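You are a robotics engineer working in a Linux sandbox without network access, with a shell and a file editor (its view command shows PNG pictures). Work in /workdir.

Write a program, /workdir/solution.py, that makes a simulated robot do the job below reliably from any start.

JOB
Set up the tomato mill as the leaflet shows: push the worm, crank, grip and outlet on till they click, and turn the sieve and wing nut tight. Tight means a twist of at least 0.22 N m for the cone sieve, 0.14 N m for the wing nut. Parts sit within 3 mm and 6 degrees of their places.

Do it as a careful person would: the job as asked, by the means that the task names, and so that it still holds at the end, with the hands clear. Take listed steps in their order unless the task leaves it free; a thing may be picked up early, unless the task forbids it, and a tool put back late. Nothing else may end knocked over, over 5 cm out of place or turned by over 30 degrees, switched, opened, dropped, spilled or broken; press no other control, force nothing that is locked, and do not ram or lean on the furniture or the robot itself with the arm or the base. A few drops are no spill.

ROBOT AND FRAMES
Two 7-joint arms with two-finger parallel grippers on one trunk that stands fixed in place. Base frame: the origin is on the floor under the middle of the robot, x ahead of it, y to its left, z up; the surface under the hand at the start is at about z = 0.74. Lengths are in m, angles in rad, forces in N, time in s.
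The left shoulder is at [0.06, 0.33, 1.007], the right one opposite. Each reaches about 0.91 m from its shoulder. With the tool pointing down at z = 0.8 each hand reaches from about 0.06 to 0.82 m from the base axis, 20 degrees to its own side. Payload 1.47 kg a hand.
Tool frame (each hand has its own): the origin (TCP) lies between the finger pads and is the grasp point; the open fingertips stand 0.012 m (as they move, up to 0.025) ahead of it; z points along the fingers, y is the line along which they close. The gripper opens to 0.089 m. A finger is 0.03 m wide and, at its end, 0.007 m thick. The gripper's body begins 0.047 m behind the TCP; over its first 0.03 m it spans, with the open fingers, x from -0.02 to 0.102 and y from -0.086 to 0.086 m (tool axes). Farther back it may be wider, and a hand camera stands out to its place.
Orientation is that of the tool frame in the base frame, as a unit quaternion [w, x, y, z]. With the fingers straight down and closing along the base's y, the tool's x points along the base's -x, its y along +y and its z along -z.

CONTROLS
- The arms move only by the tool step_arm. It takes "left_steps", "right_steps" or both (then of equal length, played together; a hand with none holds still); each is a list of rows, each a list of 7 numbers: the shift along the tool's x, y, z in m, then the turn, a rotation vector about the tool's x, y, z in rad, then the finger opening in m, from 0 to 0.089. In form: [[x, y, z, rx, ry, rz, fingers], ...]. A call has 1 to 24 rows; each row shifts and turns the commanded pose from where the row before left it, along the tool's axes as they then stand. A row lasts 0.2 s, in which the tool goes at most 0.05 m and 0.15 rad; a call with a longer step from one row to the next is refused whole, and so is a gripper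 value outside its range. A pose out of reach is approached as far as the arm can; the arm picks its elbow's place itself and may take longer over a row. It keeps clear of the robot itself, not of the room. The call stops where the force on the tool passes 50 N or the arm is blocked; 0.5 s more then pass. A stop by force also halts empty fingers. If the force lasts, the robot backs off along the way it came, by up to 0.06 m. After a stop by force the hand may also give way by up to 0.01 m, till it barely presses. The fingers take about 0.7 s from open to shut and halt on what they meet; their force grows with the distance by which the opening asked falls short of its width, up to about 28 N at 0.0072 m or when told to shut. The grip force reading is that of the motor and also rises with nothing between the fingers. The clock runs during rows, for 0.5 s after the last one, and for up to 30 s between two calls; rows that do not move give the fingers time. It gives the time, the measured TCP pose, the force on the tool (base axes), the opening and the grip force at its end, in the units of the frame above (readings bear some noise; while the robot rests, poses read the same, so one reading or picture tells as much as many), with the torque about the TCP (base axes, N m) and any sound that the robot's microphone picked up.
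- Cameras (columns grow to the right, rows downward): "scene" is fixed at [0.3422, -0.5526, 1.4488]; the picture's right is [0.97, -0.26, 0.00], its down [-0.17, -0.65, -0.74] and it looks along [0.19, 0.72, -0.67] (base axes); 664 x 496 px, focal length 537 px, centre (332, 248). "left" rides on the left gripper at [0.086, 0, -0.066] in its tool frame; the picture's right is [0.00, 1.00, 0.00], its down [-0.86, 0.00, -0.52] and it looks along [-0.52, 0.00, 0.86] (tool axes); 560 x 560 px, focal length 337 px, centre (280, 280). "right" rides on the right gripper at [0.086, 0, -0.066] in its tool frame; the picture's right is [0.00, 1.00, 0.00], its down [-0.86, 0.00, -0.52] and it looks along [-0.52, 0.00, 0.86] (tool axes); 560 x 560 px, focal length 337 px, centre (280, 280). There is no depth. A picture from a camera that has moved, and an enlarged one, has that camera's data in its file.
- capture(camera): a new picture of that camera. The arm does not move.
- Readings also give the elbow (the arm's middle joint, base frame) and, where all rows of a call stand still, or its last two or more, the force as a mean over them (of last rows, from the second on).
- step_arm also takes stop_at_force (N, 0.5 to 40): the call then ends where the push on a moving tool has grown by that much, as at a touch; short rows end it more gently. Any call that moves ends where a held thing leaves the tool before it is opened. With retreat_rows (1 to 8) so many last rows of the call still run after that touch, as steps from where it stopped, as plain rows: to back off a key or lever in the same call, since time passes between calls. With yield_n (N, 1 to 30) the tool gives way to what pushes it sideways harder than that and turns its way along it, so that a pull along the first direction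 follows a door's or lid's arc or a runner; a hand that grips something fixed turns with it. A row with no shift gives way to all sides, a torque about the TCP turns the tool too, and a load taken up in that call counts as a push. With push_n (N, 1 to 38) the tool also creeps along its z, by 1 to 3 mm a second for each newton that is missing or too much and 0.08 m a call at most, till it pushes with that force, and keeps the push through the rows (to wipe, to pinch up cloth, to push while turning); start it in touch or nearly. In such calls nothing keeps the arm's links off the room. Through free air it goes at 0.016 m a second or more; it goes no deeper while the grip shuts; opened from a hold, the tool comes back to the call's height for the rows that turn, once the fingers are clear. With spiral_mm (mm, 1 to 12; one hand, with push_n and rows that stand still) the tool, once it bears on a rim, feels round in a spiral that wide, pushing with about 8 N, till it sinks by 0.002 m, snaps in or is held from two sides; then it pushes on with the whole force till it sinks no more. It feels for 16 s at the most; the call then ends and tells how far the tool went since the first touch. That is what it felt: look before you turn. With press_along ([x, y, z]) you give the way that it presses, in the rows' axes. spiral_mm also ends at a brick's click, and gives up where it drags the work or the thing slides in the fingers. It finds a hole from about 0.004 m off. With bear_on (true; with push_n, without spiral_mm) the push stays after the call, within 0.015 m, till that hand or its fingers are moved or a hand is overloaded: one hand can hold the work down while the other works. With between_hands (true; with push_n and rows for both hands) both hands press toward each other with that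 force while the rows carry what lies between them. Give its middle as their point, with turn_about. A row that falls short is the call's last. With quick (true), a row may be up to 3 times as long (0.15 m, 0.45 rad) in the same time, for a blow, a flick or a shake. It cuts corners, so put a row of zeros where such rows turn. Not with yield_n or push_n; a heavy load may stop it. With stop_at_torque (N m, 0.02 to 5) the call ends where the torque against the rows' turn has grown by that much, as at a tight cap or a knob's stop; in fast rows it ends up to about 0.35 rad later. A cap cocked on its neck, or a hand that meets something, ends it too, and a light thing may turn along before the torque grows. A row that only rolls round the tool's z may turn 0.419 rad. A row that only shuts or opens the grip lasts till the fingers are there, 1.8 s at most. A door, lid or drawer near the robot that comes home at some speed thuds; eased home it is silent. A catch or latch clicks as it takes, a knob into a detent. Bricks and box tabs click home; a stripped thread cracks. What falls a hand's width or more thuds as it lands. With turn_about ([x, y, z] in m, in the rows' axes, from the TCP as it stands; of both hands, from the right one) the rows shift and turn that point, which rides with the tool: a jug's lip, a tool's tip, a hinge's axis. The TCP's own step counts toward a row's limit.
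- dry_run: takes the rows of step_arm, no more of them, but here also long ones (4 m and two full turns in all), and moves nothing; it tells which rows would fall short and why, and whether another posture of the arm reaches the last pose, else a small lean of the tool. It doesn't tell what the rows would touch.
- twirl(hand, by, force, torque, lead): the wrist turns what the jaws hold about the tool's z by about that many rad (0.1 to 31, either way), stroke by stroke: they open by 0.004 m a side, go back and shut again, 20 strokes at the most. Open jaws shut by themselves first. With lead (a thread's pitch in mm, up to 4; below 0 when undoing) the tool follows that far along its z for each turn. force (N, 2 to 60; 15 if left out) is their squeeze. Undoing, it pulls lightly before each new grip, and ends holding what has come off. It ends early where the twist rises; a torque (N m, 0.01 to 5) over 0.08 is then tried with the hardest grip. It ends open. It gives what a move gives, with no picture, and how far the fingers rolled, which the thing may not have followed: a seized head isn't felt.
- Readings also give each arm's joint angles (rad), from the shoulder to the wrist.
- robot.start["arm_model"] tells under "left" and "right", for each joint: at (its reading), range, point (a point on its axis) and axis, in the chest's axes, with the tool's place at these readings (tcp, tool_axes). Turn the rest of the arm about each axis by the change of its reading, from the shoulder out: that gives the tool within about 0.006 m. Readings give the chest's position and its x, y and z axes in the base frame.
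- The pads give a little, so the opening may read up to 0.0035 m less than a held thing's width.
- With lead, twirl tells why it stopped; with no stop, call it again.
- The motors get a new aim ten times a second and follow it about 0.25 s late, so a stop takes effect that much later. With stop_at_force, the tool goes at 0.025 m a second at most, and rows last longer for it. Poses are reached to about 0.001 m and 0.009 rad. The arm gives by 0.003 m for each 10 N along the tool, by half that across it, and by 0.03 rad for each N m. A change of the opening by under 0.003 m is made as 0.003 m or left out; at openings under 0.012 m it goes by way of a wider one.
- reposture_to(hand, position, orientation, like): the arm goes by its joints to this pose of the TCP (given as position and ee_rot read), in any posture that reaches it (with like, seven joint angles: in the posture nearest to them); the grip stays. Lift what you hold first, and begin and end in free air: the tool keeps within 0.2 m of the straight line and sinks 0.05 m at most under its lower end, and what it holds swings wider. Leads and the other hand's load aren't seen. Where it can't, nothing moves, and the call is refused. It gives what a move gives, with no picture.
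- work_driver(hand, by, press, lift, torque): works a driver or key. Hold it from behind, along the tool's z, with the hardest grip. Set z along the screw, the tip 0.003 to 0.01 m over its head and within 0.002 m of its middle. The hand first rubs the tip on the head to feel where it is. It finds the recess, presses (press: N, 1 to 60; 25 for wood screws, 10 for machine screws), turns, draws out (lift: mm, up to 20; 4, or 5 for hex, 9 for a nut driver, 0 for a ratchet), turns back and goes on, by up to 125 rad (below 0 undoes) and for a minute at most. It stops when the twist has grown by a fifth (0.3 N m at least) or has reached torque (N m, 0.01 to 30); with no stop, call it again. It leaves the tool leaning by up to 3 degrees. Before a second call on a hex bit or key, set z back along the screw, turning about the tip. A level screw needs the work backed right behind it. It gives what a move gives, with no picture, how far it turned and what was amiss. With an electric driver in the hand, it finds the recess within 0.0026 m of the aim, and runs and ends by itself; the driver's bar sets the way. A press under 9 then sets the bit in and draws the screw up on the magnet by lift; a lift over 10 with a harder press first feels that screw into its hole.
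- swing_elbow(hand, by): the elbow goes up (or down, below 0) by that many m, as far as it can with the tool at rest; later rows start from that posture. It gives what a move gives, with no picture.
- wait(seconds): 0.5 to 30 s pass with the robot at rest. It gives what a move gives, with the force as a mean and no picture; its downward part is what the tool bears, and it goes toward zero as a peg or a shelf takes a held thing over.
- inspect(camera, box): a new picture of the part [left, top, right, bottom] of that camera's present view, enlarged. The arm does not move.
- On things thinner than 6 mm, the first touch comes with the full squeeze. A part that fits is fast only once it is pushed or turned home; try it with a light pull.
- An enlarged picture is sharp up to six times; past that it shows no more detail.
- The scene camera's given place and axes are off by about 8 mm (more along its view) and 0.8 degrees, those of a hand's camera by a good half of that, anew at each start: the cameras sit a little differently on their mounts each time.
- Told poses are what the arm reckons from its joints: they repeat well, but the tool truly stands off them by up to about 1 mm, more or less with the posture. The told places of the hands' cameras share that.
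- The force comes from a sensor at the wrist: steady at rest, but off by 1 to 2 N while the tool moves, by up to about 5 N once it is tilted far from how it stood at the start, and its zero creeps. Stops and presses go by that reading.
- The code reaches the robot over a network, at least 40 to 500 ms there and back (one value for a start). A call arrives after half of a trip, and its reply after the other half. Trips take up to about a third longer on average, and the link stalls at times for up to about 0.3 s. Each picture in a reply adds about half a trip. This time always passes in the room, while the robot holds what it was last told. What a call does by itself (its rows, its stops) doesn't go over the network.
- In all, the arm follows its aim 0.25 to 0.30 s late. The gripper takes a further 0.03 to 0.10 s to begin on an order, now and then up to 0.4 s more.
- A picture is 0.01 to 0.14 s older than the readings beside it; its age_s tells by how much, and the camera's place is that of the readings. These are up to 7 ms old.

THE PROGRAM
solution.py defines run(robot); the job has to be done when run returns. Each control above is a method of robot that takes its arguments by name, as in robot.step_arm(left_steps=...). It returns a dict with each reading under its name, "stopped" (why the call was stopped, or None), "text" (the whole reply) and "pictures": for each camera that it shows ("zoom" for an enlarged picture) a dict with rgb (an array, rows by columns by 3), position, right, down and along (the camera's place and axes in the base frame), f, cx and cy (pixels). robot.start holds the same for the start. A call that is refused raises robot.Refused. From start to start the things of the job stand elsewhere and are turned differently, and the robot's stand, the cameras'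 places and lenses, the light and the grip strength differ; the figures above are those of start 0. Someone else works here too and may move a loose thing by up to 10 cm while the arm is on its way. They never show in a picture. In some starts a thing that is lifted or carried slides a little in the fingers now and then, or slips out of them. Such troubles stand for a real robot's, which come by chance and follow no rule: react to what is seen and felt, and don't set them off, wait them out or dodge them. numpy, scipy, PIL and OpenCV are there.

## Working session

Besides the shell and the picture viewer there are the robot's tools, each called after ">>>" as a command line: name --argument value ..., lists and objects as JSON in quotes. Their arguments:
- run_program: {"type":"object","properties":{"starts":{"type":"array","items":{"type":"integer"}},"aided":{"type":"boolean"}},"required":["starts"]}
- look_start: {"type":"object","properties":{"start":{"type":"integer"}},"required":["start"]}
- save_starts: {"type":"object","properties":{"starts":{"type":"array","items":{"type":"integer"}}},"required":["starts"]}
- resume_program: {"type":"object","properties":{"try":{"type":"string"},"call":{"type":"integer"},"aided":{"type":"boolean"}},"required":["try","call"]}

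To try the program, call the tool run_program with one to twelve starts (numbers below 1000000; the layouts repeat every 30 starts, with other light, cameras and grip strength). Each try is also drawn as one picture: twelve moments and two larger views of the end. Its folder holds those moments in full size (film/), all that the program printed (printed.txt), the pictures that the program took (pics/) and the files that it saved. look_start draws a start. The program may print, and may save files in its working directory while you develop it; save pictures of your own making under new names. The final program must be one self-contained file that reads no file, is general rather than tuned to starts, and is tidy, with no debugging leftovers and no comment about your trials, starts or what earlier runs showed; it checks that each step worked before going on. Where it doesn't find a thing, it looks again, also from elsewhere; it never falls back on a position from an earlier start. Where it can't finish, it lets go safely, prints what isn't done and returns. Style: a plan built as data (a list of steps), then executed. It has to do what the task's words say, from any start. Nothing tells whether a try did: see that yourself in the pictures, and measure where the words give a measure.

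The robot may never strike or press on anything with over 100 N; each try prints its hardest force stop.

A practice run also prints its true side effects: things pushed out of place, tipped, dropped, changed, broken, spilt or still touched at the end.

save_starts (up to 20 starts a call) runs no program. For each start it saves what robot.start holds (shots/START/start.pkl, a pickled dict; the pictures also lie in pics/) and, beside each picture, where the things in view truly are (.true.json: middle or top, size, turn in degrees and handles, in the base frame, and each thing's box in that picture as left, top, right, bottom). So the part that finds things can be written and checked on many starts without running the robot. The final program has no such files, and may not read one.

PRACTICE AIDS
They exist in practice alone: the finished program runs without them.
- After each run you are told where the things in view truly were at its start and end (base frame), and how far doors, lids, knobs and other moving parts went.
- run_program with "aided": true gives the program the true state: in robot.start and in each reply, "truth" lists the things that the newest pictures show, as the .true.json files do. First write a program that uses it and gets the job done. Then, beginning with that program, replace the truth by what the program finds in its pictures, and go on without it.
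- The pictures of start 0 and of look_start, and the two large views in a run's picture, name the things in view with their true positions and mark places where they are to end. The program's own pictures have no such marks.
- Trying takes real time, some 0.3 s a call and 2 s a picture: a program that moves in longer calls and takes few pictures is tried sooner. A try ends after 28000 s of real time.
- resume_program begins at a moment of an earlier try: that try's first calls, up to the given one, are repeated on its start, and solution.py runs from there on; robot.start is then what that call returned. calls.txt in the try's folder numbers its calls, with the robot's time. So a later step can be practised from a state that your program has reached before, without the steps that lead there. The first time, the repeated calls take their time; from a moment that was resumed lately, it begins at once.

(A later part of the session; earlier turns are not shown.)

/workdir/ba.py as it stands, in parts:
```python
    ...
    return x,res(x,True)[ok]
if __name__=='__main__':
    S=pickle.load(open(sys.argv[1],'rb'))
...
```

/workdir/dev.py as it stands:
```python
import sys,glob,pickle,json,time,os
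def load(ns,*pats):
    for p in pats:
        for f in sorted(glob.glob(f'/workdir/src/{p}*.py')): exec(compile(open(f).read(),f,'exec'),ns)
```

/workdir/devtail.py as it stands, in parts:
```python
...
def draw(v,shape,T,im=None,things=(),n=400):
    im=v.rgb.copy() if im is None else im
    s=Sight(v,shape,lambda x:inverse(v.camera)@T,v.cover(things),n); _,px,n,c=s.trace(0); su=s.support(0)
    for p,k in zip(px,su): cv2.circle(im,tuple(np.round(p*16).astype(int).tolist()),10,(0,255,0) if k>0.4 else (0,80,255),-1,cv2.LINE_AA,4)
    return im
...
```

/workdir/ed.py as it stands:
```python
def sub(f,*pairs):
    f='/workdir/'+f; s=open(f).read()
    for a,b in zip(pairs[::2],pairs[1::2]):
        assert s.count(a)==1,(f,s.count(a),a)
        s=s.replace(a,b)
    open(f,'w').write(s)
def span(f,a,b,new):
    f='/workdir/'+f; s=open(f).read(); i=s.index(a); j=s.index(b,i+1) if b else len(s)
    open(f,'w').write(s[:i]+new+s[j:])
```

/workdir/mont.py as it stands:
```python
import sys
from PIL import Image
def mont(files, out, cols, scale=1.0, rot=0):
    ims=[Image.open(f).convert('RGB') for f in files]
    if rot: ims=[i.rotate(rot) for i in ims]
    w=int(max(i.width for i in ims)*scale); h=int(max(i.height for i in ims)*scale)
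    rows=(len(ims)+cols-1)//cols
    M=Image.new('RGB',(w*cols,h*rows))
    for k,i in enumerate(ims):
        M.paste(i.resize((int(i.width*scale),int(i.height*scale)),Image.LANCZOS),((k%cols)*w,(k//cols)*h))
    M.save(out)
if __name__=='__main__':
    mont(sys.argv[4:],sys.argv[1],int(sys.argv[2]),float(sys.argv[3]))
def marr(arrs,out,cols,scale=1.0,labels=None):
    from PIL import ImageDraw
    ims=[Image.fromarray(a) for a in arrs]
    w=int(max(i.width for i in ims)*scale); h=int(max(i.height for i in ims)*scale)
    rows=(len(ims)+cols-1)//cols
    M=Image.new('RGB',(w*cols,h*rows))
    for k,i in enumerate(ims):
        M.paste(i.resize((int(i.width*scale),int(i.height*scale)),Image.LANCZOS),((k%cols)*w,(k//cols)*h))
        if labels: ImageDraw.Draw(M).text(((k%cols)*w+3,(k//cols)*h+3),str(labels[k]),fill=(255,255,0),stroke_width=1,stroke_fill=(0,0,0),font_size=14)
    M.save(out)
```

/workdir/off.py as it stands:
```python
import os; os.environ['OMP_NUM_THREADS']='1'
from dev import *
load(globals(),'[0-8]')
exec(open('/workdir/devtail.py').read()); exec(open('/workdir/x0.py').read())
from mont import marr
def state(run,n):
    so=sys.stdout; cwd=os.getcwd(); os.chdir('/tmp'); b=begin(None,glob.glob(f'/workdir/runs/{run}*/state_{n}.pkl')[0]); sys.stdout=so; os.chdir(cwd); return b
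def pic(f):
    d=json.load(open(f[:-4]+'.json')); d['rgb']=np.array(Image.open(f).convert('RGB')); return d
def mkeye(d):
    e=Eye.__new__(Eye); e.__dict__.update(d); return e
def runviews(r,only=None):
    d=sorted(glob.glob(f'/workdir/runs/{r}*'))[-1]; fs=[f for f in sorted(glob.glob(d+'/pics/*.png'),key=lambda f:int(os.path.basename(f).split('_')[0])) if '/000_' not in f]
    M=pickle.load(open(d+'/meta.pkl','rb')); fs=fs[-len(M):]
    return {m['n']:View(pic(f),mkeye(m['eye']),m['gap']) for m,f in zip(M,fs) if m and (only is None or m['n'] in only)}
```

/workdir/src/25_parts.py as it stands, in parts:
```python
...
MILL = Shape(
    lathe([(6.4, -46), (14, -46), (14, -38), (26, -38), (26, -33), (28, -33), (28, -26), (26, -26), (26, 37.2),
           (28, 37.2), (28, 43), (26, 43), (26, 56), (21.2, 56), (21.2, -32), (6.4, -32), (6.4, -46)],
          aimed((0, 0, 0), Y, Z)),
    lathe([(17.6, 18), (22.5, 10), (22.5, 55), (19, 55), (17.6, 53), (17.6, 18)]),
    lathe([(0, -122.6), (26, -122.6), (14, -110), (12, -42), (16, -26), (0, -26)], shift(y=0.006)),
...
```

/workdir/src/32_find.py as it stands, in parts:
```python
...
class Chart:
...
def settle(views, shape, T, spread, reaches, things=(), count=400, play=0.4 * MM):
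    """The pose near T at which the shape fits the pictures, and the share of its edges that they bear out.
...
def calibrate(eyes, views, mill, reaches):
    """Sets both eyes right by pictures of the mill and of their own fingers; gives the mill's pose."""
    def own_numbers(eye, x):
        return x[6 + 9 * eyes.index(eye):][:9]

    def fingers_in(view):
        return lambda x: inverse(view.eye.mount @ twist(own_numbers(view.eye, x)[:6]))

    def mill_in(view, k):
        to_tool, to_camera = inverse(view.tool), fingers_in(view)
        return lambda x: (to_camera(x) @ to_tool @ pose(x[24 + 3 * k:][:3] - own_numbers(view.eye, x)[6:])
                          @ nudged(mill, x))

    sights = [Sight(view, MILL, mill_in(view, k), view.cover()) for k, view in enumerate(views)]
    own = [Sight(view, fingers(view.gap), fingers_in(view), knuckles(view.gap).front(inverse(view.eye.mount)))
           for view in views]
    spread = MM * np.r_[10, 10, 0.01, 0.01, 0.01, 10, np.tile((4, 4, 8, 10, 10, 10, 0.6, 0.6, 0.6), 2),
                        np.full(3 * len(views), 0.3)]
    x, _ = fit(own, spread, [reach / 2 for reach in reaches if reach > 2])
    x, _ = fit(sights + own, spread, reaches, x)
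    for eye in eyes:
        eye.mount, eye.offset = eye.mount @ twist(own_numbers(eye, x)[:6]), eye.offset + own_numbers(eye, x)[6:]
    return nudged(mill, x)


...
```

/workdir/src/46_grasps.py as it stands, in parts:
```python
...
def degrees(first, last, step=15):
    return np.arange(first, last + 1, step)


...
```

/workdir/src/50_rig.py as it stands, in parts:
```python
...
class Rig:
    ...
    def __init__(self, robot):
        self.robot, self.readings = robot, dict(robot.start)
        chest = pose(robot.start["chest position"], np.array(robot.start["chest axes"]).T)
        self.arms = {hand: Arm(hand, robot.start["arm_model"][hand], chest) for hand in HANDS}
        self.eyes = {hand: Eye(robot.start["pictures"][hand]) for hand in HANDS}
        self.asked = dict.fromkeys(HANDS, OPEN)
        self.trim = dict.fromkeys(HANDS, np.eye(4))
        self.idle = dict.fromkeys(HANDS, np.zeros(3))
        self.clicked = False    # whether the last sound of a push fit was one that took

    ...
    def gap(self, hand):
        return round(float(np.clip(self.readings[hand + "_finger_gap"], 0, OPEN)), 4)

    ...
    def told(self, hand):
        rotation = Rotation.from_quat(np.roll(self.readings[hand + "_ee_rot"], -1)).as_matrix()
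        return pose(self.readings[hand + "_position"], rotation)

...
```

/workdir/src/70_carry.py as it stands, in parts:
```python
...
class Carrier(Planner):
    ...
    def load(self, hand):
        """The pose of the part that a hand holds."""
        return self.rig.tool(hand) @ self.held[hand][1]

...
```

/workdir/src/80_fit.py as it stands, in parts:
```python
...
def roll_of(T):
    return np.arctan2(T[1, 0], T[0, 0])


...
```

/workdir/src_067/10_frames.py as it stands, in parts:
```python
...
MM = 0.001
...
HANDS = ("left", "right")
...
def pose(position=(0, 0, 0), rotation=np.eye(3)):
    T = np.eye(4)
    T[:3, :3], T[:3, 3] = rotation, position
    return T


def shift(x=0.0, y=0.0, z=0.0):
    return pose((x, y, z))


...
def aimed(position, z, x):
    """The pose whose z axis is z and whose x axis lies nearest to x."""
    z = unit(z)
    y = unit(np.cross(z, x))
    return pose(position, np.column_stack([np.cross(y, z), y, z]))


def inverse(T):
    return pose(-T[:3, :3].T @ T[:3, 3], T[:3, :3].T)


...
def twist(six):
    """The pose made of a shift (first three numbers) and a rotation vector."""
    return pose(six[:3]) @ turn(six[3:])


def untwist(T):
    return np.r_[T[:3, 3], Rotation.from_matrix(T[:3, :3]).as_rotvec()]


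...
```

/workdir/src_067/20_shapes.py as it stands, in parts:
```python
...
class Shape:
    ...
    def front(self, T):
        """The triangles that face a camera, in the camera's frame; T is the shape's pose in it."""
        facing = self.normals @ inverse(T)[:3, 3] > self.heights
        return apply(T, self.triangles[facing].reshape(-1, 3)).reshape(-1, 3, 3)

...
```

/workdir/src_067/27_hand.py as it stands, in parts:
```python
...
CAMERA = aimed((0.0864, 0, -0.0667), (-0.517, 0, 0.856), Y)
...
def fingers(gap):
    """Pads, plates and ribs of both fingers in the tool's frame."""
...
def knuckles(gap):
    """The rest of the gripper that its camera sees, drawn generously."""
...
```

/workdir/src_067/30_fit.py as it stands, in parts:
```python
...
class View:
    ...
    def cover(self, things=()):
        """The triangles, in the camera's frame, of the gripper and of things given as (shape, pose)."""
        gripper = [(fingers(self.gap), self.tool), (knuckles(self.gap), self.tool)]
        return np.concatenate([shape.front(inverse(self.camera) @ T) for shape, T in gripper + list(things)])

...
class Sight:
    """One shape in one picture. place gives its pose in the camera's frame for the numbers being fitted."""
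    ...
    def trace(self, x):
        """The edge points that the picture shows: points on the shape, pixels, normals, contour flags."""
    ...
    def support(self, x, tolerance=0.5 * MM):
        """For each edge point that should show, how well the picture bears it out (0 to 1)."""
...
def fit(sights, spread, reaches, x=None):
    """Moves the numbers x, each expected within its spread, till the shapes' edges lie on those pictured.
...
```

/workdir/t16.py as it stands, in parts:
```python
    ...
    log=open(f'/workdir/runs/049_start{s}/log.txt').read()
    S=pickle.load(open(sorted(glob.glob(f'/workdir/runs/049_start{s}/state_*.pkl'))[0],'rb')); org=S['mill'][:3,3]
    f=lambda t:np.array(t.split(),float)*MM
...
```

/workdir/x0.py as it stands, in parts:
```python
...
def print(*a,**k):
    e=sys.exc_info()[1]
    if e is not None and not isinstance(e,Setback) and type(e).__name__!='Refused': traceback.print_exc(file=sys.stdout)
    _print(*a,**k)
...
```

View /workdir/v/a.jpg

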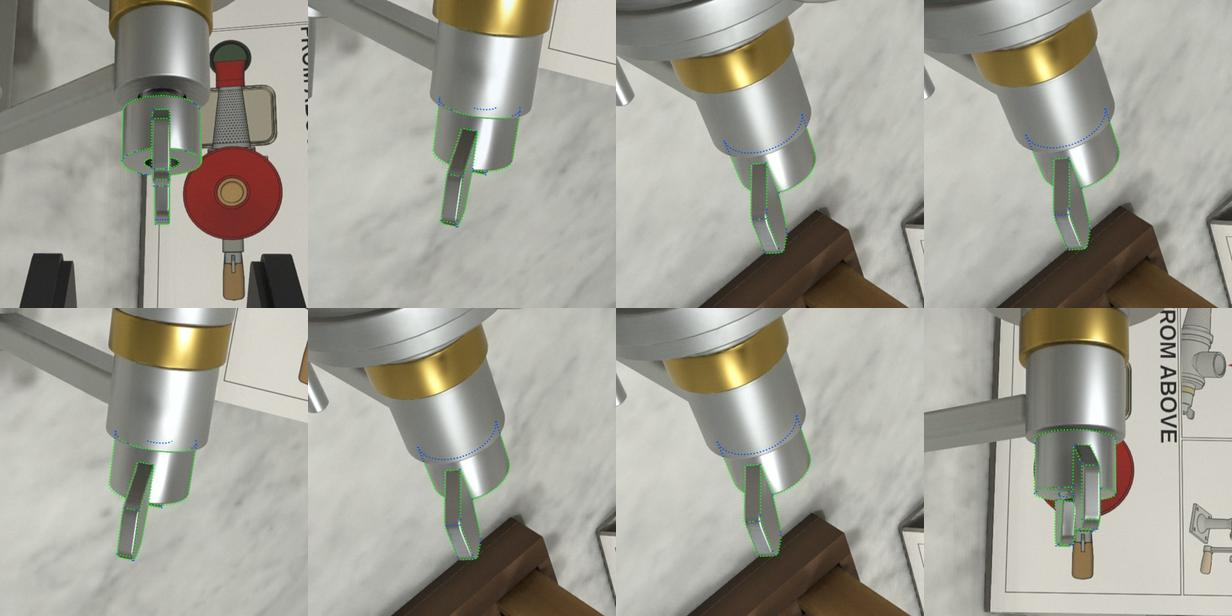

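```bash
cd /workdir; cat src/30_fit.py; cat > t44.py <<'E'
from off import *
np.set_printoptions(precision=1,suppress=True,linewidth=200)
for d in sorted(glob.glob('runs/069*')+glob.glob('runs/070*')):
    f=sorted(glob.glob(d+'/state_*.pkl'),key=lambda f:int(f.split('_')[-1][:-4]))[0]
    S=pickle.load(open(f,'rb'))
    print(d[5:],S['mill'][:2,3]*1000,'yaw %.2f'%np.degrees(roll_of(S['mill'])),*[np.r_[untwist(inverse(CAMERA)@S['eyes'][h]['mount'])*np.repeat((1000,57.3),3),S['eyes'][h]['offset']*1000] for h in HANDS])
E
python t44.py
```

```text
# ---------------------------------------------------------------- fitting shapes to pictures

def tones(rgb, blur):
    """Brightness, red against green and green against blue, as logarithms."""
    light = np.log(cv2.GaussianBlur(np.float32(rgb[..., :3]), (0, 0), blur) + 25)
    return light @ np.float32([[0.3, 1, 0], [0.5, -1, 1], [0.2, 0, -1]])


class Eye:
    """A hand's camera: its true seat on the hand, its arm's standing error, and its colour cast."""

    def __init__(self, picture):
        self.mount, self.offset = CAMERA, np.zeros(3)
        self.grey = np.median(tones(picture["rgb"], 2)[::8, ::8, 1:], (0, 1))
        self.f, self.centre, self.size = picture["f"], (picture["cx"], picture["cy"]), min(picture["rgb"].shape[:2])


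class View:
    """A hand camera's picture, with the opening that its hand had."""

    def __init__(self, picture, eye, gap):
        self.rgb, self.eye, self.gap = picture["rgb"], eye, gap
        self.told = aimed(picture["position"], picture["along"], picture["right"]) @ inverse(CAMERA)
        self.f, self.centre = picture["f"], np.array([picture["cx"], picture["cy"]]) - 0.5
        self.size = np.array(self.rgb.shape[1::-1])
        self.slopes = {}

    @property
    def tool(self):
        return pose(self.eye.offset) @ self.told

    @property
    def camera(self):
        return self.tool @ self.eye.mount

    def cover(self, things=()):
        """The triangles, in the camera's frame, of the gripper and of things given as (shape, pose)."""
        gripper = [(fingers(self.gap), self.tool), (knuckles(self.gap), self.tool)]
        return np.concatenate([shape.front(inverse(self.camera) @ T) for shape, T in gripper + list(things)])

    def project(self, points):
        return points[..., :2] / np.maximum(points[..., 2:], 0.005) * self.f + self.centre

    def shows(self, pixels, border=4):
        return ((pixels > border) & (pixels < self.size - 1 - border)).all(-1)

    def slope(self, blur):
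        """Each pixel's edge as a vector across it, in units of a just noticeable edge."""
        if blur not in self.slopes:
            soft = tones(self.rgb, blur)
            across, down = (cv2.Scharr(soft, -1, *order, scale=blur / 32) for order in ((1, 0), (0, 1)))
            lead = np.argmax(across ** 2 + down ** 2, -1)[..., None]
            slope = np.concatenate([np.take_along_axis(part, lead, -1) for part in (across, down)], -1)
            level = np.exp(soft[..., :1])
            slope *= level / cv2.GaussianBlur(level, (0, 0), 4 * blur)[..., None]
            self.slopes[blur] = slope / max(0.009, 2.5 * np.percentile(np.hypot(*slope[::4, ::4].T), 35))
        return self.slopes[blur]

    def edges_across(self, pixels, normals, reach):
        """Edges on the lines through the pixels along their normals: offsets and how clear each is."""
        step = max(0.7, reach / 14)
        offsets = np.arange(-int(reach / step) - 2, int(reach / step) + 3) * step
        slope, sideways = self.slope(2 ** int(np.clip(np.log2(step) + 0.5, 0, 3))), normals[:, ::-1] * [-1, 1]
        mean = 0
        for aside in (-2, 0, 2):
            spots = (pixels + aside * max(step, 1) * sideways)[:, None] + offsets[:, None] * normals[:, None]
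            mean = mean + cv2.remap(slope, spots.astype(np.float32), None, cv2.INTER_CUBIC) / 3
        strength = np.abs((mean * normals[:, None]).sum(-1))
        square_on = (strength ** 2 / ((mean ** 2).sum(-1) + 1e-9))[:, 1:-1]
        before, here, after = strength[:, :-2], strength[:, 1:-1], strength[:, 2:]
        peak = (here > before) & (here >= after)
        found = offsets[1:-1] + peak * 0.5 * step * (after - before) / np.maximum(2 * here - before - after, 1e-9)
        clear = peak * square_on ** 4 * here ** 2 / (here ** 2 + 1)
        return found, clear, np.sqrt(here / (here.max(1, keepdims=True) + 1e-9))


@dataclass
class Sight:
    """One shape in one picture. place gives its pose in the camera's frame for the numbers being fitted."""
    view: View
    shape: Shape
    place: object
    cover: np.ndarray
    count: int = 500

    def trace(self, x):
        """The edge points that the picture shows: points on the shape, pixels, normals, contour flags."""
        T = self.place(x)
        edge, part, normals, contour = self.shape.outline(inverse(T)[:3, 3], self.count)
        points = self.shape.on_edges(edge, part)
        seen = apply(T, points)
        pixels = self.view.project(seen)
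        keep = np.flatnonzero(self.view.shows(pixels) & (seen[:, 2] > 0.02))
        keep = keep[~hidden(seen[keep], np.concatenate([self.shape.front(T), self.cover]))]
        self.marks = edge[keep], part[keep]
        return points[keep], pixels[keep], unit((normals[keep] @ T[:3, :3].T)[:, :2]), contour[keep]

    def scale(self, x):
        """Pixels to the metre at the shape."""
        return self.view.f / max(apply(self.place(x), self.shape.middle)[2], 0.05)

    def support(self, x, tolerance=0.5 * MM):
        """For each edge point that should show, how well the picture bears it out (0 to 1)."""
        _, pixels, normals, _ = self.trace(x)
        if not len(pixels):
            return np.zeros(0)
        width = max(1.0, tolerance * self.scale(x))
        found, clear, _ = self.view.edges_across(pixels, normals, 2 * width)
        return (clear * np.exp(-0.5 * (found / width) ** 2)).max(1)


def fit(sights, spread, reaches, x=None):
    """Moves the numbers x, each expected within its spread, till the shapes' edges lie on those pictured.

    Gives the numbers and the share of the edges that the pictures bear out.
    """
    spread = np.asarray(spread, float)
    x = np.zeros(len(spread)) if x is None else np.array(x, float)
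    for reach in reaches:
        terms = []
        for sight in sights:
            points, pixels, normals, contour = sight.trace(x)
            if len(points) < 5:
                continue
            scale = sight.scale(x)
            moved = [sight.view.project(apply(sight.place(x + nudge), points)) for nudge in np.eye(len(x)) * 1e-6]
            J = ((np.array(moved) - pixels) * normals).sum(-1).T / 1e-6 * spread
            width = max(reach * MM * scale, 2.0)
            found, clear, rank = sight.view.edges_across(pixels, normals, width)
            trust = np.where(contour, 1.0, 0.5) / (1 + (0.4 * MM * scale) ** 2)
            terms.append((J, found, clear * rank, width, trust))
        step = np.zeros(len(x))
        for narrowing in np.geomspace(0.7, 0.25, 10):
            matrix, pull = np.eye(len(x)), -x / spread
            for J, found, clear, width, trust in terms:
                near = clear * np.exp(-0.5 * ((found - (J @ step)[:, None]) / (narrowing * width)) ** 2)
                total = near.sum(1)
                weight = trust / (total + 0.3)
                matrix += J.T @ (J * (weight * total)[:, None])
                pull += J.T @ (weight * (near * found).sum(1))
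            step = np.linalg.solve(matrix, pull)
        x += step * spread
    support = np.concatenate([sight.support(x) for sight in sights])
    return x, support.sum() / (len(support) + 10)


069_start33 [550.3 119.1] yaw 0.12 [ 3.8  0.8 -9.5 -0.2 -0.7 -0.4  0.1 -0.7 -0.8] [ 1.1  0.   5.2 -0.1 -0.1 -0.2 -0.1  0.7  0.3]
069_start34 [550.2  19. ] yaw -0.06 [-2.1 -2.7  1.2 -0.2  0.   0.  -0.4  0.2 -0.7] [ 3.7  2.9  3.4 -0.1 -0.4  0.1  0.4 -0.2  0.7]
069_start35 [499.8  20.1] yaw 0.10 [ 0.6  1.1 -3.9  0.3  0.2  0.1 -0.   0.9 -1.2] [-0.8 -0.1  5.4  0.3  0.1 -0.1  0.  -0.9  0.8]
069_start36 [701.6 169.5] yaw 0.06 [ 2.3 -1.8 -5.  -0.2  0.   0.2  0.3 -0.5 -0.6] [ -2.2   2.8 -10.2  -0.2   0.    0.   -0.3   0.5   0.3]
069_start37 [650.7  19.6] yaw 0.12 [-3.1  1.3  2.1  0.3  0.1 -0.4  0.1  0.3 -0.5] [ 1.9 -2.4  1.1 -0.4 -0.2 -0.7 -0.1 -0.3  0.3]
069_start38 [699.6 169.3] yaw -0.04 [-5.1 -4.   0.5  0.1  0.3 -0.2  0.   0.8 -0.6] [ 1.3 -2.4 -2.2 -0.4 -0.2  0.2 -0.  -0.8  0.3]
069_start39 [550.1  18.8] yaw 0.10 [-1.5  0.1 -4.   0.2  0.   0.1  0.2  0.2 -0.1] [-4.4  0.  -1.2  0.  -0.5  0.2 -0.1 -0.2 -0. ]
069_start40 [600.5  69.4] yaw 0.10 [-4.7 -2.4  3.  -0.3 -0.   0.1  0.2  0.8 -1.5] [ 4.9  0.5 -6.2  0.  -0.2  0.  -0.2 -0.8  0.1]
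069_start41 [599.2 168.6] yaw 0.04 [ 5.1 -3.8 -3.6  0.2 -0.1 -0.2 -0.1  0.3 -0.2] [ 2.2  1.9 -6.7 -0.2 -0.1 -0.1  0.2 -0.3  0.3]
069_start42 [649.6  18.8] yaw 0.02 [ -4.4   0.3 -11.1  -0.5  -0.1   0.1  -0.4   0.1  -0.9] [ 1.8  3.2 -6.8  0.1 -0.5  0.3  0.4 -0.   0.1]
070_start43 [600.7  69.2] yaw -0.01 [-2.7 -0.1 -7.9  0.1  0.3  0.1  0.2 -0.4 -1.2] [-1.3  4.1 -0.8 -0.2 -0.  -0.2 -0.2  0.4  0.1]
070_start44 [699.8 168.9] yaw -0.07 [-5.1 -3.  -2.8  0.1  0.1 -0.4 -0.2 -0.2 -0.6] [-0.4  2.9 -0.8 -0.4  0.1  0.4  0.3  0.2  0.1]
070_start45 [500.3  19.2] yaw -0.01 [-2.7 -3.  -1.5 -0.  -0.1  0.2  0.8  0.5 -0.8] [ 3.4  0.4 -5.2 -0.2  0.7 -0.7 -0.8 -0.5 -0.7]
070_start46 [600.3  19.6] yaw 0.03 [-1.   3.4 -4.   0.4  0.  -0.   0.   0.2 -0.6] [ 2.9  1.8 -0.2 -0.4  0.6 -0.  -0.  -0.3 -0.2]
070_start47 [600.   69.5] yaw 0.06 [-0.8 -0.6 -3.1  0.6  0.2 -0.   0.  -0.  -0.3] [ 1.6  3.9  1.4  0.2  0.6 -0.4  0.   0.   0.1]
070_start48 [650.6 119.2] yaw -0.01 [-5.2 -1.2 -3.   0.1  0.1 -0.3  0.6 -0.1 -0.6] [ 0.4 -2.7 -5.7 -0.1  0.3  0.3 -0.6  0.1  0.3]
070_start49 [500.7  69.6] yaw -0.13 [ 0.9 -1.5 -2.1 -0.1 -0.6 -0.2  0.9  0.7 -1.4] [ -1.5   3.3 -13.2   0.2  -0.2   0.1  -0.9  -0.6   2.4]
070_start50 [551. 120.] yaw 0.17 [-1.5  0.1  9.8 -0.1  0.   0.1  0.  -0.4 -0.3] [ 0.5  4.2 -7.1 -0.1  0.1 -0.1 -0.   0.4 -0.4]
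070_start51 [650.6 219.3] yaw 0.03 [-0.3  0.9  1.9 -0.3 -0.2  0.3  0.4  0.7 -0.9] [-3.8  0.8 -7.6 -0.2  0.2 -0.  -0.4 -0.7  0.2]
070_start52 [599.9 169.9] yaw 0.06 [-0.4  2.2 17.4 -0.2 -0.4  0.4 -0.3  0.7 -0.8] [ 0.   2.5 -7.1  0.2 -0.2  0.1  0.3 -0.7  0.8]
070_start53 [550.4  18.6] yaw 0.01 [ 1.   2.   3.  -0.1  0.1  0.3  0.  -0.  -0.4] [-1.4 -2.3  9.1 -0.   0.3 -0.3 -0.   0.   0.5]
070_start54 [701.  268.9] yaw -0.06 [-0.6 -2.1  1.3 -0.1 -0.4  0.3  0.6  0.2 -0.3] [-0.1 -4.1  8.  -0.1 -0.5  0.  -0.6 -0.1  0.6]
```

```bash
cd /workdir; cat > t45.py <<'E'
from off import *
np.set_printoptions(precision=1,suppress=True,linewidth=200)
def load_cal(run):
    V=runviews(run,range(0,32)); eyes={}
    M={m['n']:m for m in pickle.load(open(glob.glob(f'runs/{run}')[0]+'/meta.pkl','rb')) if m}
    ns=sorted(V)[:12]
    for n in ns:
        h=M[n]['hand']
        if n>2: eyes.setdefault(h,V[n].eye)
    for n in ns: V[n].eye=eyes[M[n]['hand']]
    f=sorted(glob.glob(f'runs/{run}/state_*.pkl'),key=lambda f:int(f.split('_')[-1][:-4]))[0]
    return [V[n] for n in ns],[eyes[h] for h in HANDS],pickle.load(open(f,'rb'))
def show(eyes,mill): print(mill[:2,3]*1000,*[np.r_[untwist(inverse(CAMERA)@e.mount)*np.repeat((1000,57.3),3),e.offset*1000] for e in eyes])
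def sup(views,mill):
    return (np.array([Sight(v,MILL,lambda x:inverse(v.camera)@mill,v.cover()).support(0).mean() for v in views])*100).astype(int), (np.nan_to_num(np.array([Sight(v,fingers(v.gap),lambda x:inverse(v.eye.mount),knuckles(v.gap).front(inverse(v.eye.mount))).support(0).mean() for v in views]))*100).astype(int)
if __name__=='__main__':
    import warnings; warnings.simplefilter('ignore')
    views,eyes,S=load_cal(sys.argv[1]); mill=S['mill']; show(eyes,mill)
    for k in range(4):
        mill=calibrate(eyes,views[2:],mill,(4,2,1,0.7)); show(eyes,mill); print(*sup(views[2:],mill))
        if k==0:
            ims=[draw(v,fingers(v.gap),v.tool,draw(v,MILL,mill)) for v in views[2:6]]
            for im,v in zip(ims,views[2:6]):
                s=Sight(v,fingers(v.gap),lambda x:inverse(v.eye.mount),knuckles(v.gap).front(inverse(v.eye.mount)))
                for p in s.trace(0)[1]: cv2.circle(im,tuple(np.round(p*16).astype(int).tolist()),8,(255,255,0),-1,cv2.LINE_AA,4)
            Image.fromarray(np.vstack([np.hstack([cv2.resize(i,(560,560)) for i in ims[k:k+2]]) for k in (0,2)])).save('v/a.jpg')
E
python t45.py 070_start49
```

```text
[500.7  69.6] [ 0.5 -1.6 -2.  -0.2 -0.4 -0.1  0.  -0.1 -0.1] [ -1.8   2.5 -11.7   0.2  -0.2  -0.2  -0.    0.1   0.6]
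[500.7  69.6] [ 0.9 -1.5 -2.1 -0.1 -0.6 -0.1  0.9  0.6 -1.4] [ -1.5   3.3 -13.2   0.2  -0.2   0.1  -0.9  -0.6   2.4]
[52 51 39 42 63 69 51 65 52 35] [67  0 63  0 80  0 84  0 76 59]
[500.9  69.9] [ 1.  -1.4 -2.2 -0.1 -0.6 -0.1  1.3  0.9 -1.6] [ -1.6   2.8 -12.5   0.1  -0.1   0.2  -1.3  -0.9   3.3]
[50 47 37 40 63 67 51 66 53 35] [71  0 68  0 81  0 84  0 76 64]
[501.  70.] [ 1.  -1.4 -2.2 -0.1 -0.6 -0.1  1.4  1.  -1.7] [ -1.7   2.7 -12.3   0.1  -0.    0.2  -1.4  -1.    3.6]
[48 45 36 39 63 67 51 65 53 34] [72  0 69  0 81  0 84  0 76 65]
[501.  70.] [ 1.  -1.4 -2.2 -0.1 -0.6 -0.1  1.5  1.  -1.7] [ -1.7   2.6 -12.3   0.   -0.    0.2  -1.5  -1.    3.7]
[48 44 36 39 63 66 51 65 53 34] [72  0 69  0 81  0 84  0 76 65]
```

View /workdir/v/a.jpg

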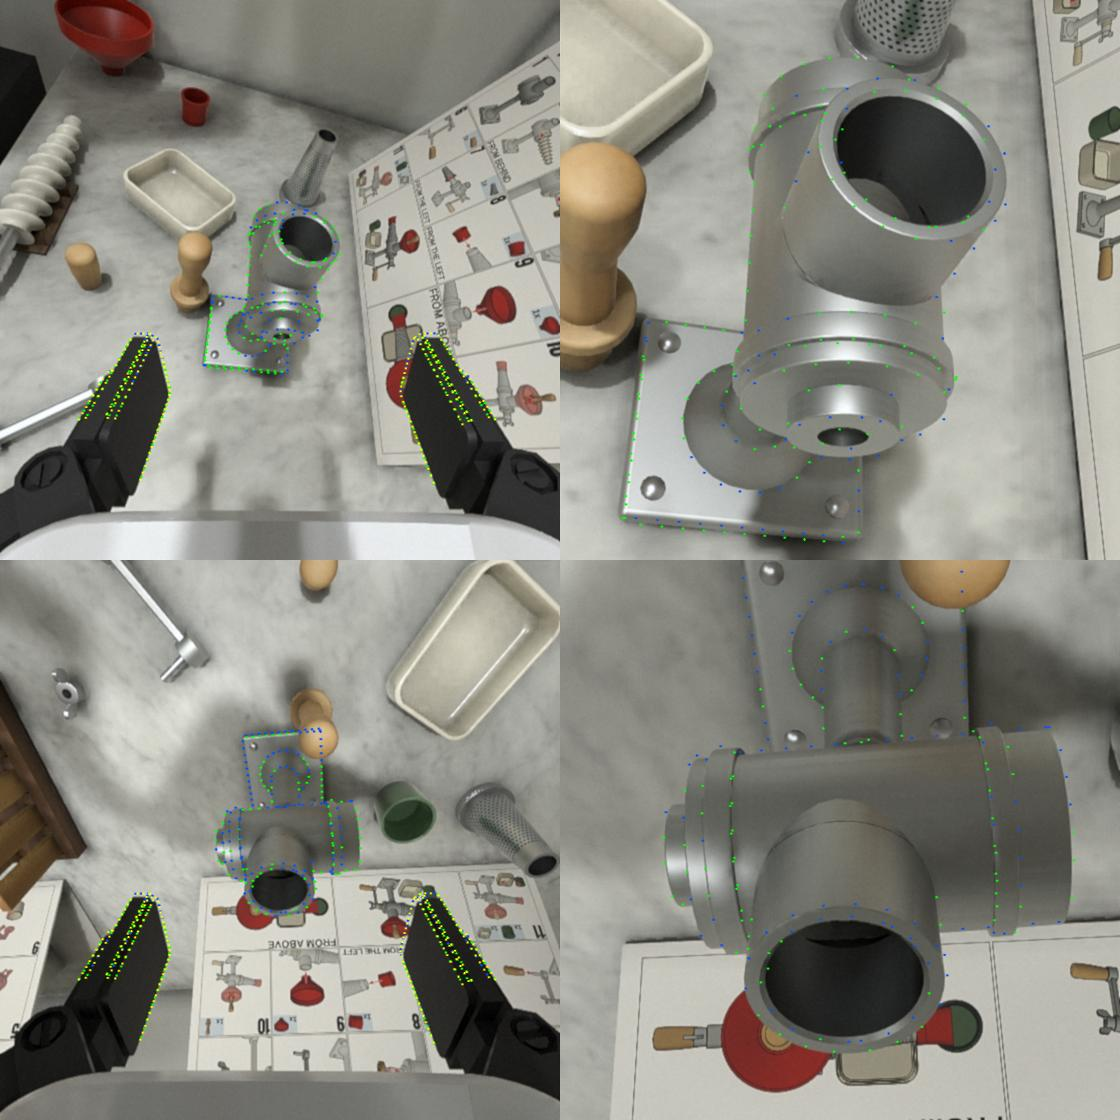

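```bash
cd /workdir; cp -r src src_070; cat > /tmp/e.py <<'E'
from ed import *
sub('src/32_find.py','''    spread = MM * np.r_[10, 10, 0.01, 0.01, 0.01, 10, np.tile((4, 4, 8, 10, 10, 10, 0.6, 0.6, 0.6), 2),
                        np.full(3 * len(views), 0.3)]
    x, _ = fit(own, spread, [reach / 2 for reach in reaches if reach > 2])
    x, _ = fit(sights + own, spread, reaches, x)
''','''    spread = MM * np.r_[10, 10, 0.01, 0.01, 0.01, 10, np.tile((4, 4, 10, 10, 10, 10, 0.6, 0.6, 0.6), 2),
                        np.full(3 * len(views), 0.3)]
    x = np.zeros(len(spread))
    for eye in eyes:    # the fingers' long edges fit at more than one depth
        starts = [MM * depth * own_numbers(eye, np.eye(len(x)))[2] for depth in range(-24, 25, 6)]
        fits = [fit([sight for sight in own if sight.view.eye is eye], spread, (5, 3, 2, 1, 0.7), start)
                for start in starts]
        x += max(fits, key=lambda entry: entry[1])[0]
    x, _ = fit(sights + own, spread, reaches, x)
''')
E
PYTHONPATH=. python /tmp/e.py; cat > t46.py <<'E'
from t45 import *
import warnings; warnings.simplefilter('ignore')
for run in sys.argv[1:]:
    views,eyes,S=load_cal(run); t=time.process_time()
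    for e in eyes: e.mount,e.offset=CAMERA,np.zeros(3)
    mill,_=settle(views[:2],MILL,shift(.002,.002)@S['mill'],(0.01, 0.01, 0.001, 1e-4, 1e-4, 0.01), (12, 8, 6, 4, 3, 2), play=0.005)
    mill=calibrate(eyes,views[:2],mill,(14, 10, 7, 5, 3, 2, 1)); z1=[untwist(inverse(CAMERA)@e.mount)[2]*1000 for e in eyes]
    mill=calibrate(eyes,views[2:],mill,(4,2,1,0.7)); a,b=sup(views[2:],mill)
    print(run[4:],np.array(z1),end=' '); print(a[:4].mean(),a[4:8].mean(),b[[0,2,9]].mean().round(),b[[4,6,8]].mean().round(),'%.0fs'%(time.process_time()-t),end=' '); show(eyes,mill)
E
python t46.py $(cd runs; ls -d 069*) 070_start43 > o1.txt & python t46.py $(cd runs; ls -d 070* | tail -11) > o2.txt; wait; cat o1.txt o2.txt
```

```text
start33 [-9.9  5. ] 64.5 63.0 81.0 80.0 8s [550.3 119.1] [ 3.8  0.7 -9.5 -0.2 -0.7 -0.4  0.1 -0.7 -1.1] [ 1.1  0.   5.2 -0.1 -0.1 -0.2 -0.1  0.7 -0. ]
start34 [0.8 2.9] 58.0 69.0 78.0 89.0 6s [550.2  19. ] [-2.1 -2.7  1.2 -0.2  0.   0.  -0.4  0.2 -0.7] [ 3.7  2.9  3.4 -0.1 -0.4  0.1  0.4 -0.2  0.7]
start35 [-4.2  5.3] 58.25 64.0 82.0 81.0 7s [499.8  20.1] [ 0.6  1.1 -3.9  0.3  0.2  0.1 -0.   0.9 -1.3] [-0.8 -0.1  5.4  0.3  0.1 -0.1  0.  -0.9  0.6]
start36 [ -5.5 -10.7] 61.25 62.0 77.0 81.0 7s [701.6 169.5] [ 2.3 -1.8 -5.  -0.2  0.   0.2  0.3 -0.5 -0.8] [ -2.2   2.8 -10.2  -0.2   0.    0.   -0.3   0.5   0.1]
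start37 [1.8 1. ] 61.0 61.5 80.0 82.0 6s [650.7  19.6] [-3.1  1.3  2.1  0.3  0.1 -0.4  0.1  0.3 -0.4] [ 1.9 -2.4  1.1 -0.4 -0.2 -0.7 -0.1 -0.3  0.3]
start38 [ 0.  -2.2] 59.0 67.0 77.0 84.0 7s [699.6 169.3] [-5.1 -4.   0.5  0.1  0.3 -0.2  0.   0.8 -0.7] [ 1.3 -2.4 -2.2 -0.4 -0.2  0.2 -0.  -0.8  0.3]
start39 [-4.4 -1.6] 65.25 63.25 81.0 82.0 6s [550.2  18.8] [-1.5  0.1 -4.   0.2  0.   0.1  0.2  0.3 -0.4] [-4.4  0.  -1.1  0.  -0.5  0.2 -0.1 -0.2 -0.3]
start40 [ 2.6 -6.4] 63.5 62.5 79.0 83.0 6s [600.5  69.4] [-4.7 -2.4  3.  -0.3 -0.   0.1  0.2  0.8 -1.7] [ 4.9  0.5 -6.2  0.  -0.2  0.  -0.2 -0.8 -0.2]
start41 [-4.  -7.1] 66.0 67.5 83.0 83.0 6s [599.3 168.6] [ 5.1 -3.8 -3.5  0.2 -0.1 -0.2 -0.1  0.3 -0.5] [ 2.2  1.9 -6.7 -0.2 -0.1 -0.1  0.1 -0.3 -0. ]
start42 [-11.5  -7.1] 66.25 61.25 85.0 80.0 6s [649.6  18.9] [ -4.4   0.3 -11.1  -0.5  -0.2   0.1  -0.4   0.1  -1.4] [ 1.8  3.2 -6.8  0.1 -0.5  0.3  0.4 -0.1 -0.3]
start43 [-8.3 -1.1] 63.75 64.5 84.0 83.0 6s [600.7  69.2] [-2.7 -0.1 -7.9  0.1  0.3  0.1  0.3 -0.4 -1.5] [-1.3  4.1 -0.8 -0.2 -0.  -0.2 -0.2  0.4 -0.2]
start44 [-3.1 -1. ] 66.75 59.75 85.0 77.0 7s [699.8 168.9] [-5.1 -3.  -2.8  0.1  0.1 -0.4 -0.2 -0.2 -0.9] [-0.4  2.9 -0.8 -0.4  0.1  0.4  0.3  0.2 -0.1]
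start45 [-1.7 -5.3] 46.25 52.0 79.0 73.0 6s [500.3  19.2] [-2.7 -3.  -1.5 -0.  -0.2  0.2  0.8  0.6 -1.1] [ 3.6  0.4 -5.2 -0.3  0.7 -0.6 -0.8 -0.6 -1.3]
start46 [-4.5 -0.5] 60.75 62.75 81.0 78.0 7s [600.3  19.6] [-1.   3.4 -4.   0.4  0.  -0.   0.   0.3 -1. ] [ 2.9  1.8 -0.2 -0.4  0.6 -0.  -0.  -0.3 -0.6]
start47 [-3.   1.1] 57.0 68.25 79.0 82.0 6s [600.   69.5] [-0.8 -0.6 -3.1  0.6  0.2 -0.   0.  -0.  -0.5] [ 1.6  3.9  1.4  0.2  0.6 -0.4  0.   0.  -0.1]
start48 [-3.3 -5.9] 58.5 60.25 83.0 79.0 7s [650.7 119.2] [-5.2 -1.2 -3.   0.1  0.1 -0.3  0.6 -0.  -1. ] [ 0.4 -2.7 -5.7 -0.1  0.3  0.3 -0.6  0.  -0.1]
start49 [ -2.  -11.7] 45.25 62.0 64.0 80.0 6s [500.7  69.7] [ 0.9 -1.5 -2.1 -0.1 -0.6 -0.1  1.   0.7 -1.9] [ -1.5   3.2 -13.    0.1  -0.1   0.1  -1.   -0.7   2.1]
start50 [ 9.6 -7.4] 69.0 62.5 87.0 80.0 6s [551. 120.] [-1.5  0.1  9.8 -0.1  0.   0.1  0.  -0.4 -0.4] [ 0.5  4.2 -7.  -0.1  0.1 -0.1 -0.   0.4 -0.5]
start51 [ 1.4 -8.2] 62.5 68.25 77.0 82.0 6s [650.6 219.3] [-0.3  0.9  1.9 -0.3 -0.2  0.3  0.4  0.7 -1. ] [-3.8  0.8 -7.6 -0.2  0.2 -0.  -0.4 -0.7  0.1]
start52 [17.  -7.5] 64.0 63.75 84.0 82.0 6s [599.8 169.9] [-0.4  2.2 17.4 -0.2 -0.4  0.4 -0.3  0.7 -0.7] [ 0.   2.5 -7.1  0.2 -0.2  0.1  0.3 -0.7  0.8]
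start53 [2.8 9.1] 62.25 58.25 82.0 79.0 6s [550.4  18.6] [ 1.   2.   3.  -0.1  0.1  0.3  0.  -0.  -0.3] [-1.4 -2.3  9.1 -0.   0.3 -0.3 -0.   0.   0.6]
start54 [1.1 8. ] 68.75 64.0 87.0 80.0 6s [700.9 268.9] [-0.6 -2.1  1.3 -0.1 -0.4  0.3  0.6  0.1 -0. ] [-0.1 -4.1  8.  -0.1 -0.5  0.  -0.6 -0.1  0.9]
```

```bash
cd /workdir; cp src_070/32_find.py src/32_find.py; cat src/27_hand.py; cat > t47.py <<'E'
from t45 import *
import warnings; warnings.simplefilter('ignore')
for run in sys.argv[1:]:
    views,eyes,S=load_cal(run); mill=S['mill'].copy(); mill=shift(*np.round((mill[:2,3]-(0,.019))/.05)*.05+(0,.019),mill[2,3])
    for h,e in zip(HANDS,eyes):
        e.mount=S['eyes'][h]['mount']; e.offset=np.zeros(3); vs=[v for v in views if v.eye is e]
        x0=untwist(inverse(CAMERA)@e.mount)
        for name,fs,ps,um,uf in (('fingers',1e-6,.3,0,1),('fingers+f',.05,.3,0,1),('mill',1e-6,.3,1,0),('mill+f',.05,.3,1,0),('both',1e-6,.3,1,1),('both+f',.05,.3,1,1),('both+play',1e-6,3,1,1)):
            K=lambda x:np.diag([1+x[6],1+x[6],1,1])
            own=[Sight(v,fingers(v.gap),lambda x:K(x)@inverse(CAMERA@twist(x[:6])),knuckles(v.gap).front(inverse(e.mount))) for v in vs]
            si=[Sight(v,MILL,(lambda v,k:lambda x:K(x)@inverse(pose(x[7+3*k:][:3])@v.told@CAMERA@twist(x[:6]))@mill)(v,k),v.cover()) for k,v in enumerate(vs)]
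            sp=np.r_[.006,.006,.015,.015,.015,.015,fs,np.full(3*len(vs),ps*MM)]
            x,s=fit(si*um+own*uf,sp,(5,4,3,2,2,1,1,.7),np.r_[x0,np.zeros(len(sp)-6)])
            print(run[4:],h,'f',round(e.f,1),'%-10s'%name,'%.2f'%s,x[:7]*(1000,1000,1000,57.3,57.3,57.3,100), x[7:]*1000 if ps>1 else '')
E
python t47.py 070_start49 070_start45 070_start52
```

```text
# ---------------------------------------------------------------- the gripper and its camera

CAMERA = aimed((0.0864, 0, -0.0667), (-0.517, 0, 0.856), Y)
OPEN = 0.089


def fingertip(gap):
    """How far the fingertips stand ahead of the TCP; they swing on 55 mm links."""
    return np.sqrt(0.055 ** 2 - (gap / 2 - 0.009) ** 2) - 0.03004


@functools.lru_cache(maxsize=None)
def fingers(gap):
    """Pads, plates and ribs of both fingers in the tool's frame."""
    solids = []
    for side in (1, -1):
        tip = aimed((0, side * gap / 2, fingertip(gap)), side * Y, -side * X)
        solids += [prism(rounded(14.75, 19, 3) - (0, 20.75), 0.2, 2.2, tip),
                   prism(rounded(16, 20, 4) - (0, 20.55), 2.2, 7.1, tip),
                   prism(rounded(8.2, 22, 5.8) - (0, 31), 7.1, 14, tip)]
    return Shape(*solids)


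@functools.lru_cache(maxsize=None)
def knuckles(gap):
    """The rest of the gripper that its camera sees, drawn generously."""
    y, z = gap / 2 / MM, fingertip(gap) / MM
    return Shape(prism(rounded(24, 86, 8), -100, -45),
                 *[prism(rounded(17, 14, 3) + (0, side * (y + 13)), -50, z - 38) for side in (1, -1)],
                 *[prism(rounded(12, 24, 3) + (0, side * (y + 20)), -50, z - 46) for side in (1, -1)])


start49 left f 337.2 fingers    0.81 [ 0.8 -1.5 -2.1 -0.1 -0.5 -0.1  0. ] 
start49 left f 337.2 fingers+f  0.73 [ 1.6 -2.6  2.6 -0.7 -0.9  0.  -4. ] 
start49 left f 337.2 mill       0.63 [ 0.5 -2.5 -0.6 -0.2 -0.5 -0.2  0. ] 
start49 left f 337.2 mill+f     0.63 [ 0.7 -2.3 -3.4 -0.1 -0.6 -0.2  1.1] 
start49 left f 337.2 both       0.70 [ 0.7 -1.6 -1.8 -0.1 -0.5 -0.2  0. ] 
start49 left f 337.2 both+f     0.71 [ 0.8 -1.1 -3.5  0.1 -0.6 -0.2  1.2] 
start49 left f 337.2 both+play  0.71 [ 0.8 -1.4 -2.1 -0.1 -0.5 -0.1  0. ] [ 1.8 -0.7 -1.9  0.1  0.2 -1.   0.3 -0.2 -1.5 -0.9 -0.3 -0.9  0.  -0.2 -1.6  0.6  1.9 -0.9]
start49 right f 337.2 fingers    0.79 [ -1.2   2.2 -11.1   0.2  -0.4  -0.1   0. ] 
start49 right f 337.2 fingers+f  0.78 [ -1.3   2.7 -13.2   0.4  -0.4  -0.1   1.6] 
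start49 right f 337.2 mill       0.58 [ -0.9   3.  -17.8   0.1  -0.5  -0.2  -0. ] 
start49 right f 337.2 mill+f     0.58 [ -0.9   3.  -17.8   0.1  -0.5  -0.2  -0. ] 
start49 right f 337.2 both       0.53 [ -1.3   1.8 -11.2  -0.1  -0.4  -0.1  -0. ] 
start49 right f 337.2 both+f     0.60 [-0.7  1.6 -7.  -0.1 -0.7 -0.  -3.8] 
start49 right f 337.2 both+play  0.65 [ -1.2   2.1 -11.2   0.1  -0.5  -0.2  -0. ] [-2.7 -0.9  6.3 -1.  -4.4  5.1 -0.8 -4.3  5.  -3.7 -0.1  5.9 -3.2 -0.1  5.4  1.1 -0.8  6.3]
start45 left f 337.2 fingers    0.74 [-2.8 -2.9 -1.6  0.1 -0.   0.3  0. ] 
start45 left f 337.2 fingers+f  0.68 [-4.4 -2.4  2.2  0.4  0.7  0.1 -3.6] 
start45 left f 337.2 mill       0.52 [-3.6 -3.5 -1.  -0.   0.   0.   0. ] 
start45 left f 337.2 mill+f     0.52 [-3.6 -3.5 -1.8 -0.   0.   0.   0.3] 
start45 left f 337.2 both       0.60 [-3.  -2.9 -1.5  0.1 -0.   0.1  0. ] 
start45 left f 337.2 both+f     0.60 [-2.9 -2.9 -2.   0.1 -0.1  0.1  0.4] 
start45 left f 337.2 both+play  0.61 [-2.8 -3.1 -1.5 -0.  -0.1  0.2  0. ] [-1.6  1.5  1.4  0.5  1.2 -0.7  0.5  0.6 -1.3 -0.  -0.1 -0.   0.4 -0.  -0.7  0.3  0.9 -0.2]
start45 right f 337.2 fingers    0.80 [ 3.8  0.9 -5.3  0.1  0.5 -0.7  0. ] 
start45 right f 337.2 fingers+f  0.73 [ 3.8 -0.2 -1.9 -0.4  0.5 -0.7 -2.7] 
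start45 right f 337.2 mill       0.54 [ 3.2  1.6 -5.6 -0.1  0.6 -0.8 -0. ] 
start45 right f 337.2 mill+f     0.54 [ 3.3  1.7 -2.6 -0.   0.5 -0.8 -1.1] 
start45 right f 337.2 both       0.63 [ 3.8  0.4 -5.1 -0.2  0.5 -0.7 -0. ] 
start45 right f 337.2 both+f     0.63 [ 3.8  0.4 -4.7 -0.3  0.5 -0.7 -0.3] 
start45 right f 337.2 both+play  0.65 [ 3.8  0.4 -5.  -0.2  0.5 -0.7 -0. ] [-2.9 -1.   1.9 -0.5 -2.2 -1.  -0.5 -1.8 -1.4 -1.8  0.1  0.2 -1.3  0.2 -0.3 -0.4 -0.8  0.7]
start52 left f 337.2 fingers    0.80 [-0.6  2.3 17.3 -0.1 -0.3  0.4  0. ] 
start52 left f 337.2 fingers+f  0.81 [-0.6  2.7 16.3  0.1 -0.3  0.4  1.1] 
start52 left f 337.2 mill       0.60 [-0.9  2.  18.2 -0.2 -0.3  0.5  0. ] 
start52 left f 337.2 mill+f     0.60 [-0.8  2.1 16.9 -0.2 -0.3  0.5  0.5] 
start52 left f 337.2 both       0.68 [-0.4  2.2 17.5 -0.2 -0.4  0.4  0. ] 
start52 left f 337.2 both+f     0.68 [-0.3  2.3 16.9 -0.1 -0.4  0.4  0.6] 
start52 left f 337.2 both+play  0.68 [-0.6  2.3 17.3 -0.1 -0.3  0.4  0. ] [-1.   1.2  0.8 -0.3 -0.4 -0.9 -0.3 -0.6 -0.8 -0.5 -0.6 -0.2  0.2 -0.5 -0.7 -0.7  1.1 -0.8]
start52 right f 337.2 fingers    0.83 [ 0.1  2.4 -7.   0.1 -0.3  0.1  0. ] 
start52 right f 337.2 fingers+f  0.76 [ 0.1  0.6 -2.2 -0.8 -0.3  0.1 -3.7] 
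start52 right f 337.2 mill       0.61 [ 0.6  3.8 -7.8  0.2 -0.4  0.2  0. ] 
start52 right f 337.2 mill+f     0.61 [  0.5   3.5 -10.8   0.1  -0.3   0.2   1.1] 
start52 right f 337.2 both       0.68 [ 0.4  2.2 -7.  -0.1 -0.3  0.2 -0. ] 
start52 right f 337.2 both+f     0.68 [ 0.4  2.2 -6.8 -0.1 -0.3  0.2 -0.1] 
start52 right f 337.2 both+play  0.70 [ 0.1  2.5 -7.   0.2 -0.2  0.1 -0. ] [-0.2 -2.3  2.1  0.7 -1.9  0.8  0.8 -1.8  0.7 -0.3 -1.5  1.5  0.5 -1.3  0.8  0.5 -2.   1.4]
```

```bash
cd /workdir; cat > t48.py <<'E'
from t45 import *
for d in ['runs/070_start49','runs/070_start45','runs/070_start52','runs/069_start42']:
    f=sorted(glob.glob(d+'/state_*.pkl'),key=lambda f:int(f.split('_')[-1][:-4]))[0]
    S=pickle.load(open(f,'rb')); st=S['start']
    for h in HANDS:
        T=pose(st[h+'_position'],Rotation.from_quat(np.roll(st[h+'_ee_rot'],-1)).as_matrix()); p=st['pictures'][h]
        print(d,h,untwist(inverse(CAMERA)@inverse(T)@aimed(p['position'],p['along'],p['right']))*np.repeat((1000,57.3),3),p['f'],p['cx'],st[h+'_finger_gap'],st['chest position'])
views,eyes,S=load_cal('070_start49'); e=eyes[1]; ims=[]
for x in ([-1.2,2.2,-11.1,.2,-.4,-.1],[-.9,3,-17.8,.1,-.5,-.2]):
    e.mount=CAMERA@twist(np.array(x)/np.repeat((1000,57.3),3)); v=views[11]; im=cv2.resize(v.rgb,None,fx=2.4,fy=2.4,interpolation=cv2.INTER_CUBIC); im=(255*(im/255.)**.55).astype(np.uint8)
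    s=Sight(v,fingers(v.gap),lambda x:inverse(v.eye.mount),knuckles(v.gap).front(inverse(v.eye.mount))); print(s.support(0).mean())
    for p in s.trace(0)[1]: cv2.circle(im,tuple(np.round(((p+.5)*2.4-.5)*16).astype(int).tolist()),12,(255,255,0),-1,cv2.LINE_AA,4)
    ims.append(im[760:])
Image.fromarray(np.vstack(ims)).save('v/a.jpg')
E
python t48.py
```

```text
runs/070_start49 left [-0.   0.2 -0.6  0.  -0.1 -0. ] 337.2 280.0 0.0887 [0.0002, 0.0001, 1.007]
runs/070_start49 right [ 0.7 -1.2  6.6  0.  -0.   0. ] 337.2 280.0 0.0887 [0.0002, 0.0001, 1.007]
runs/070_start45 left [ 0.1  0.6 -0.   0.1 -0.   0.1] 337.2 280.0 0.0888 [-0.0001, -0.0001, 1.0068]
runs/070_start45 right [0.3 0.7 1.  0.1 0.1 0. ] 337.2 280.0 0.0888 [-0.0001, -0.0001, 1.0068]
runs/070_start52 left [ 0.   0.  -0.4 -0.   0.  -0.1] 337.2 280.0 0.0888 [0.0002, 0.0002, 1.0071]
runs/070_start52 right [ 1.1 -0.4  0.6  0.  -0.   0. ] 337.2 280.0 0.0888 [0.0002, 0.0002, 1.0071]
runs/069_start42 left [-0.4  0.1 -0.4  0.   0.  -0. ] 337.2 280.0 0.0888 [-0.0, -0.0001, 1.007]
runs/069_start42 right [-0.7 -0.9 -0.1  0.  -0.   0. ] 337.2 280.0 0.0888 [-0.0, -0.0001, 1.007]
0.7515148344199808
0.16658672416258422
```

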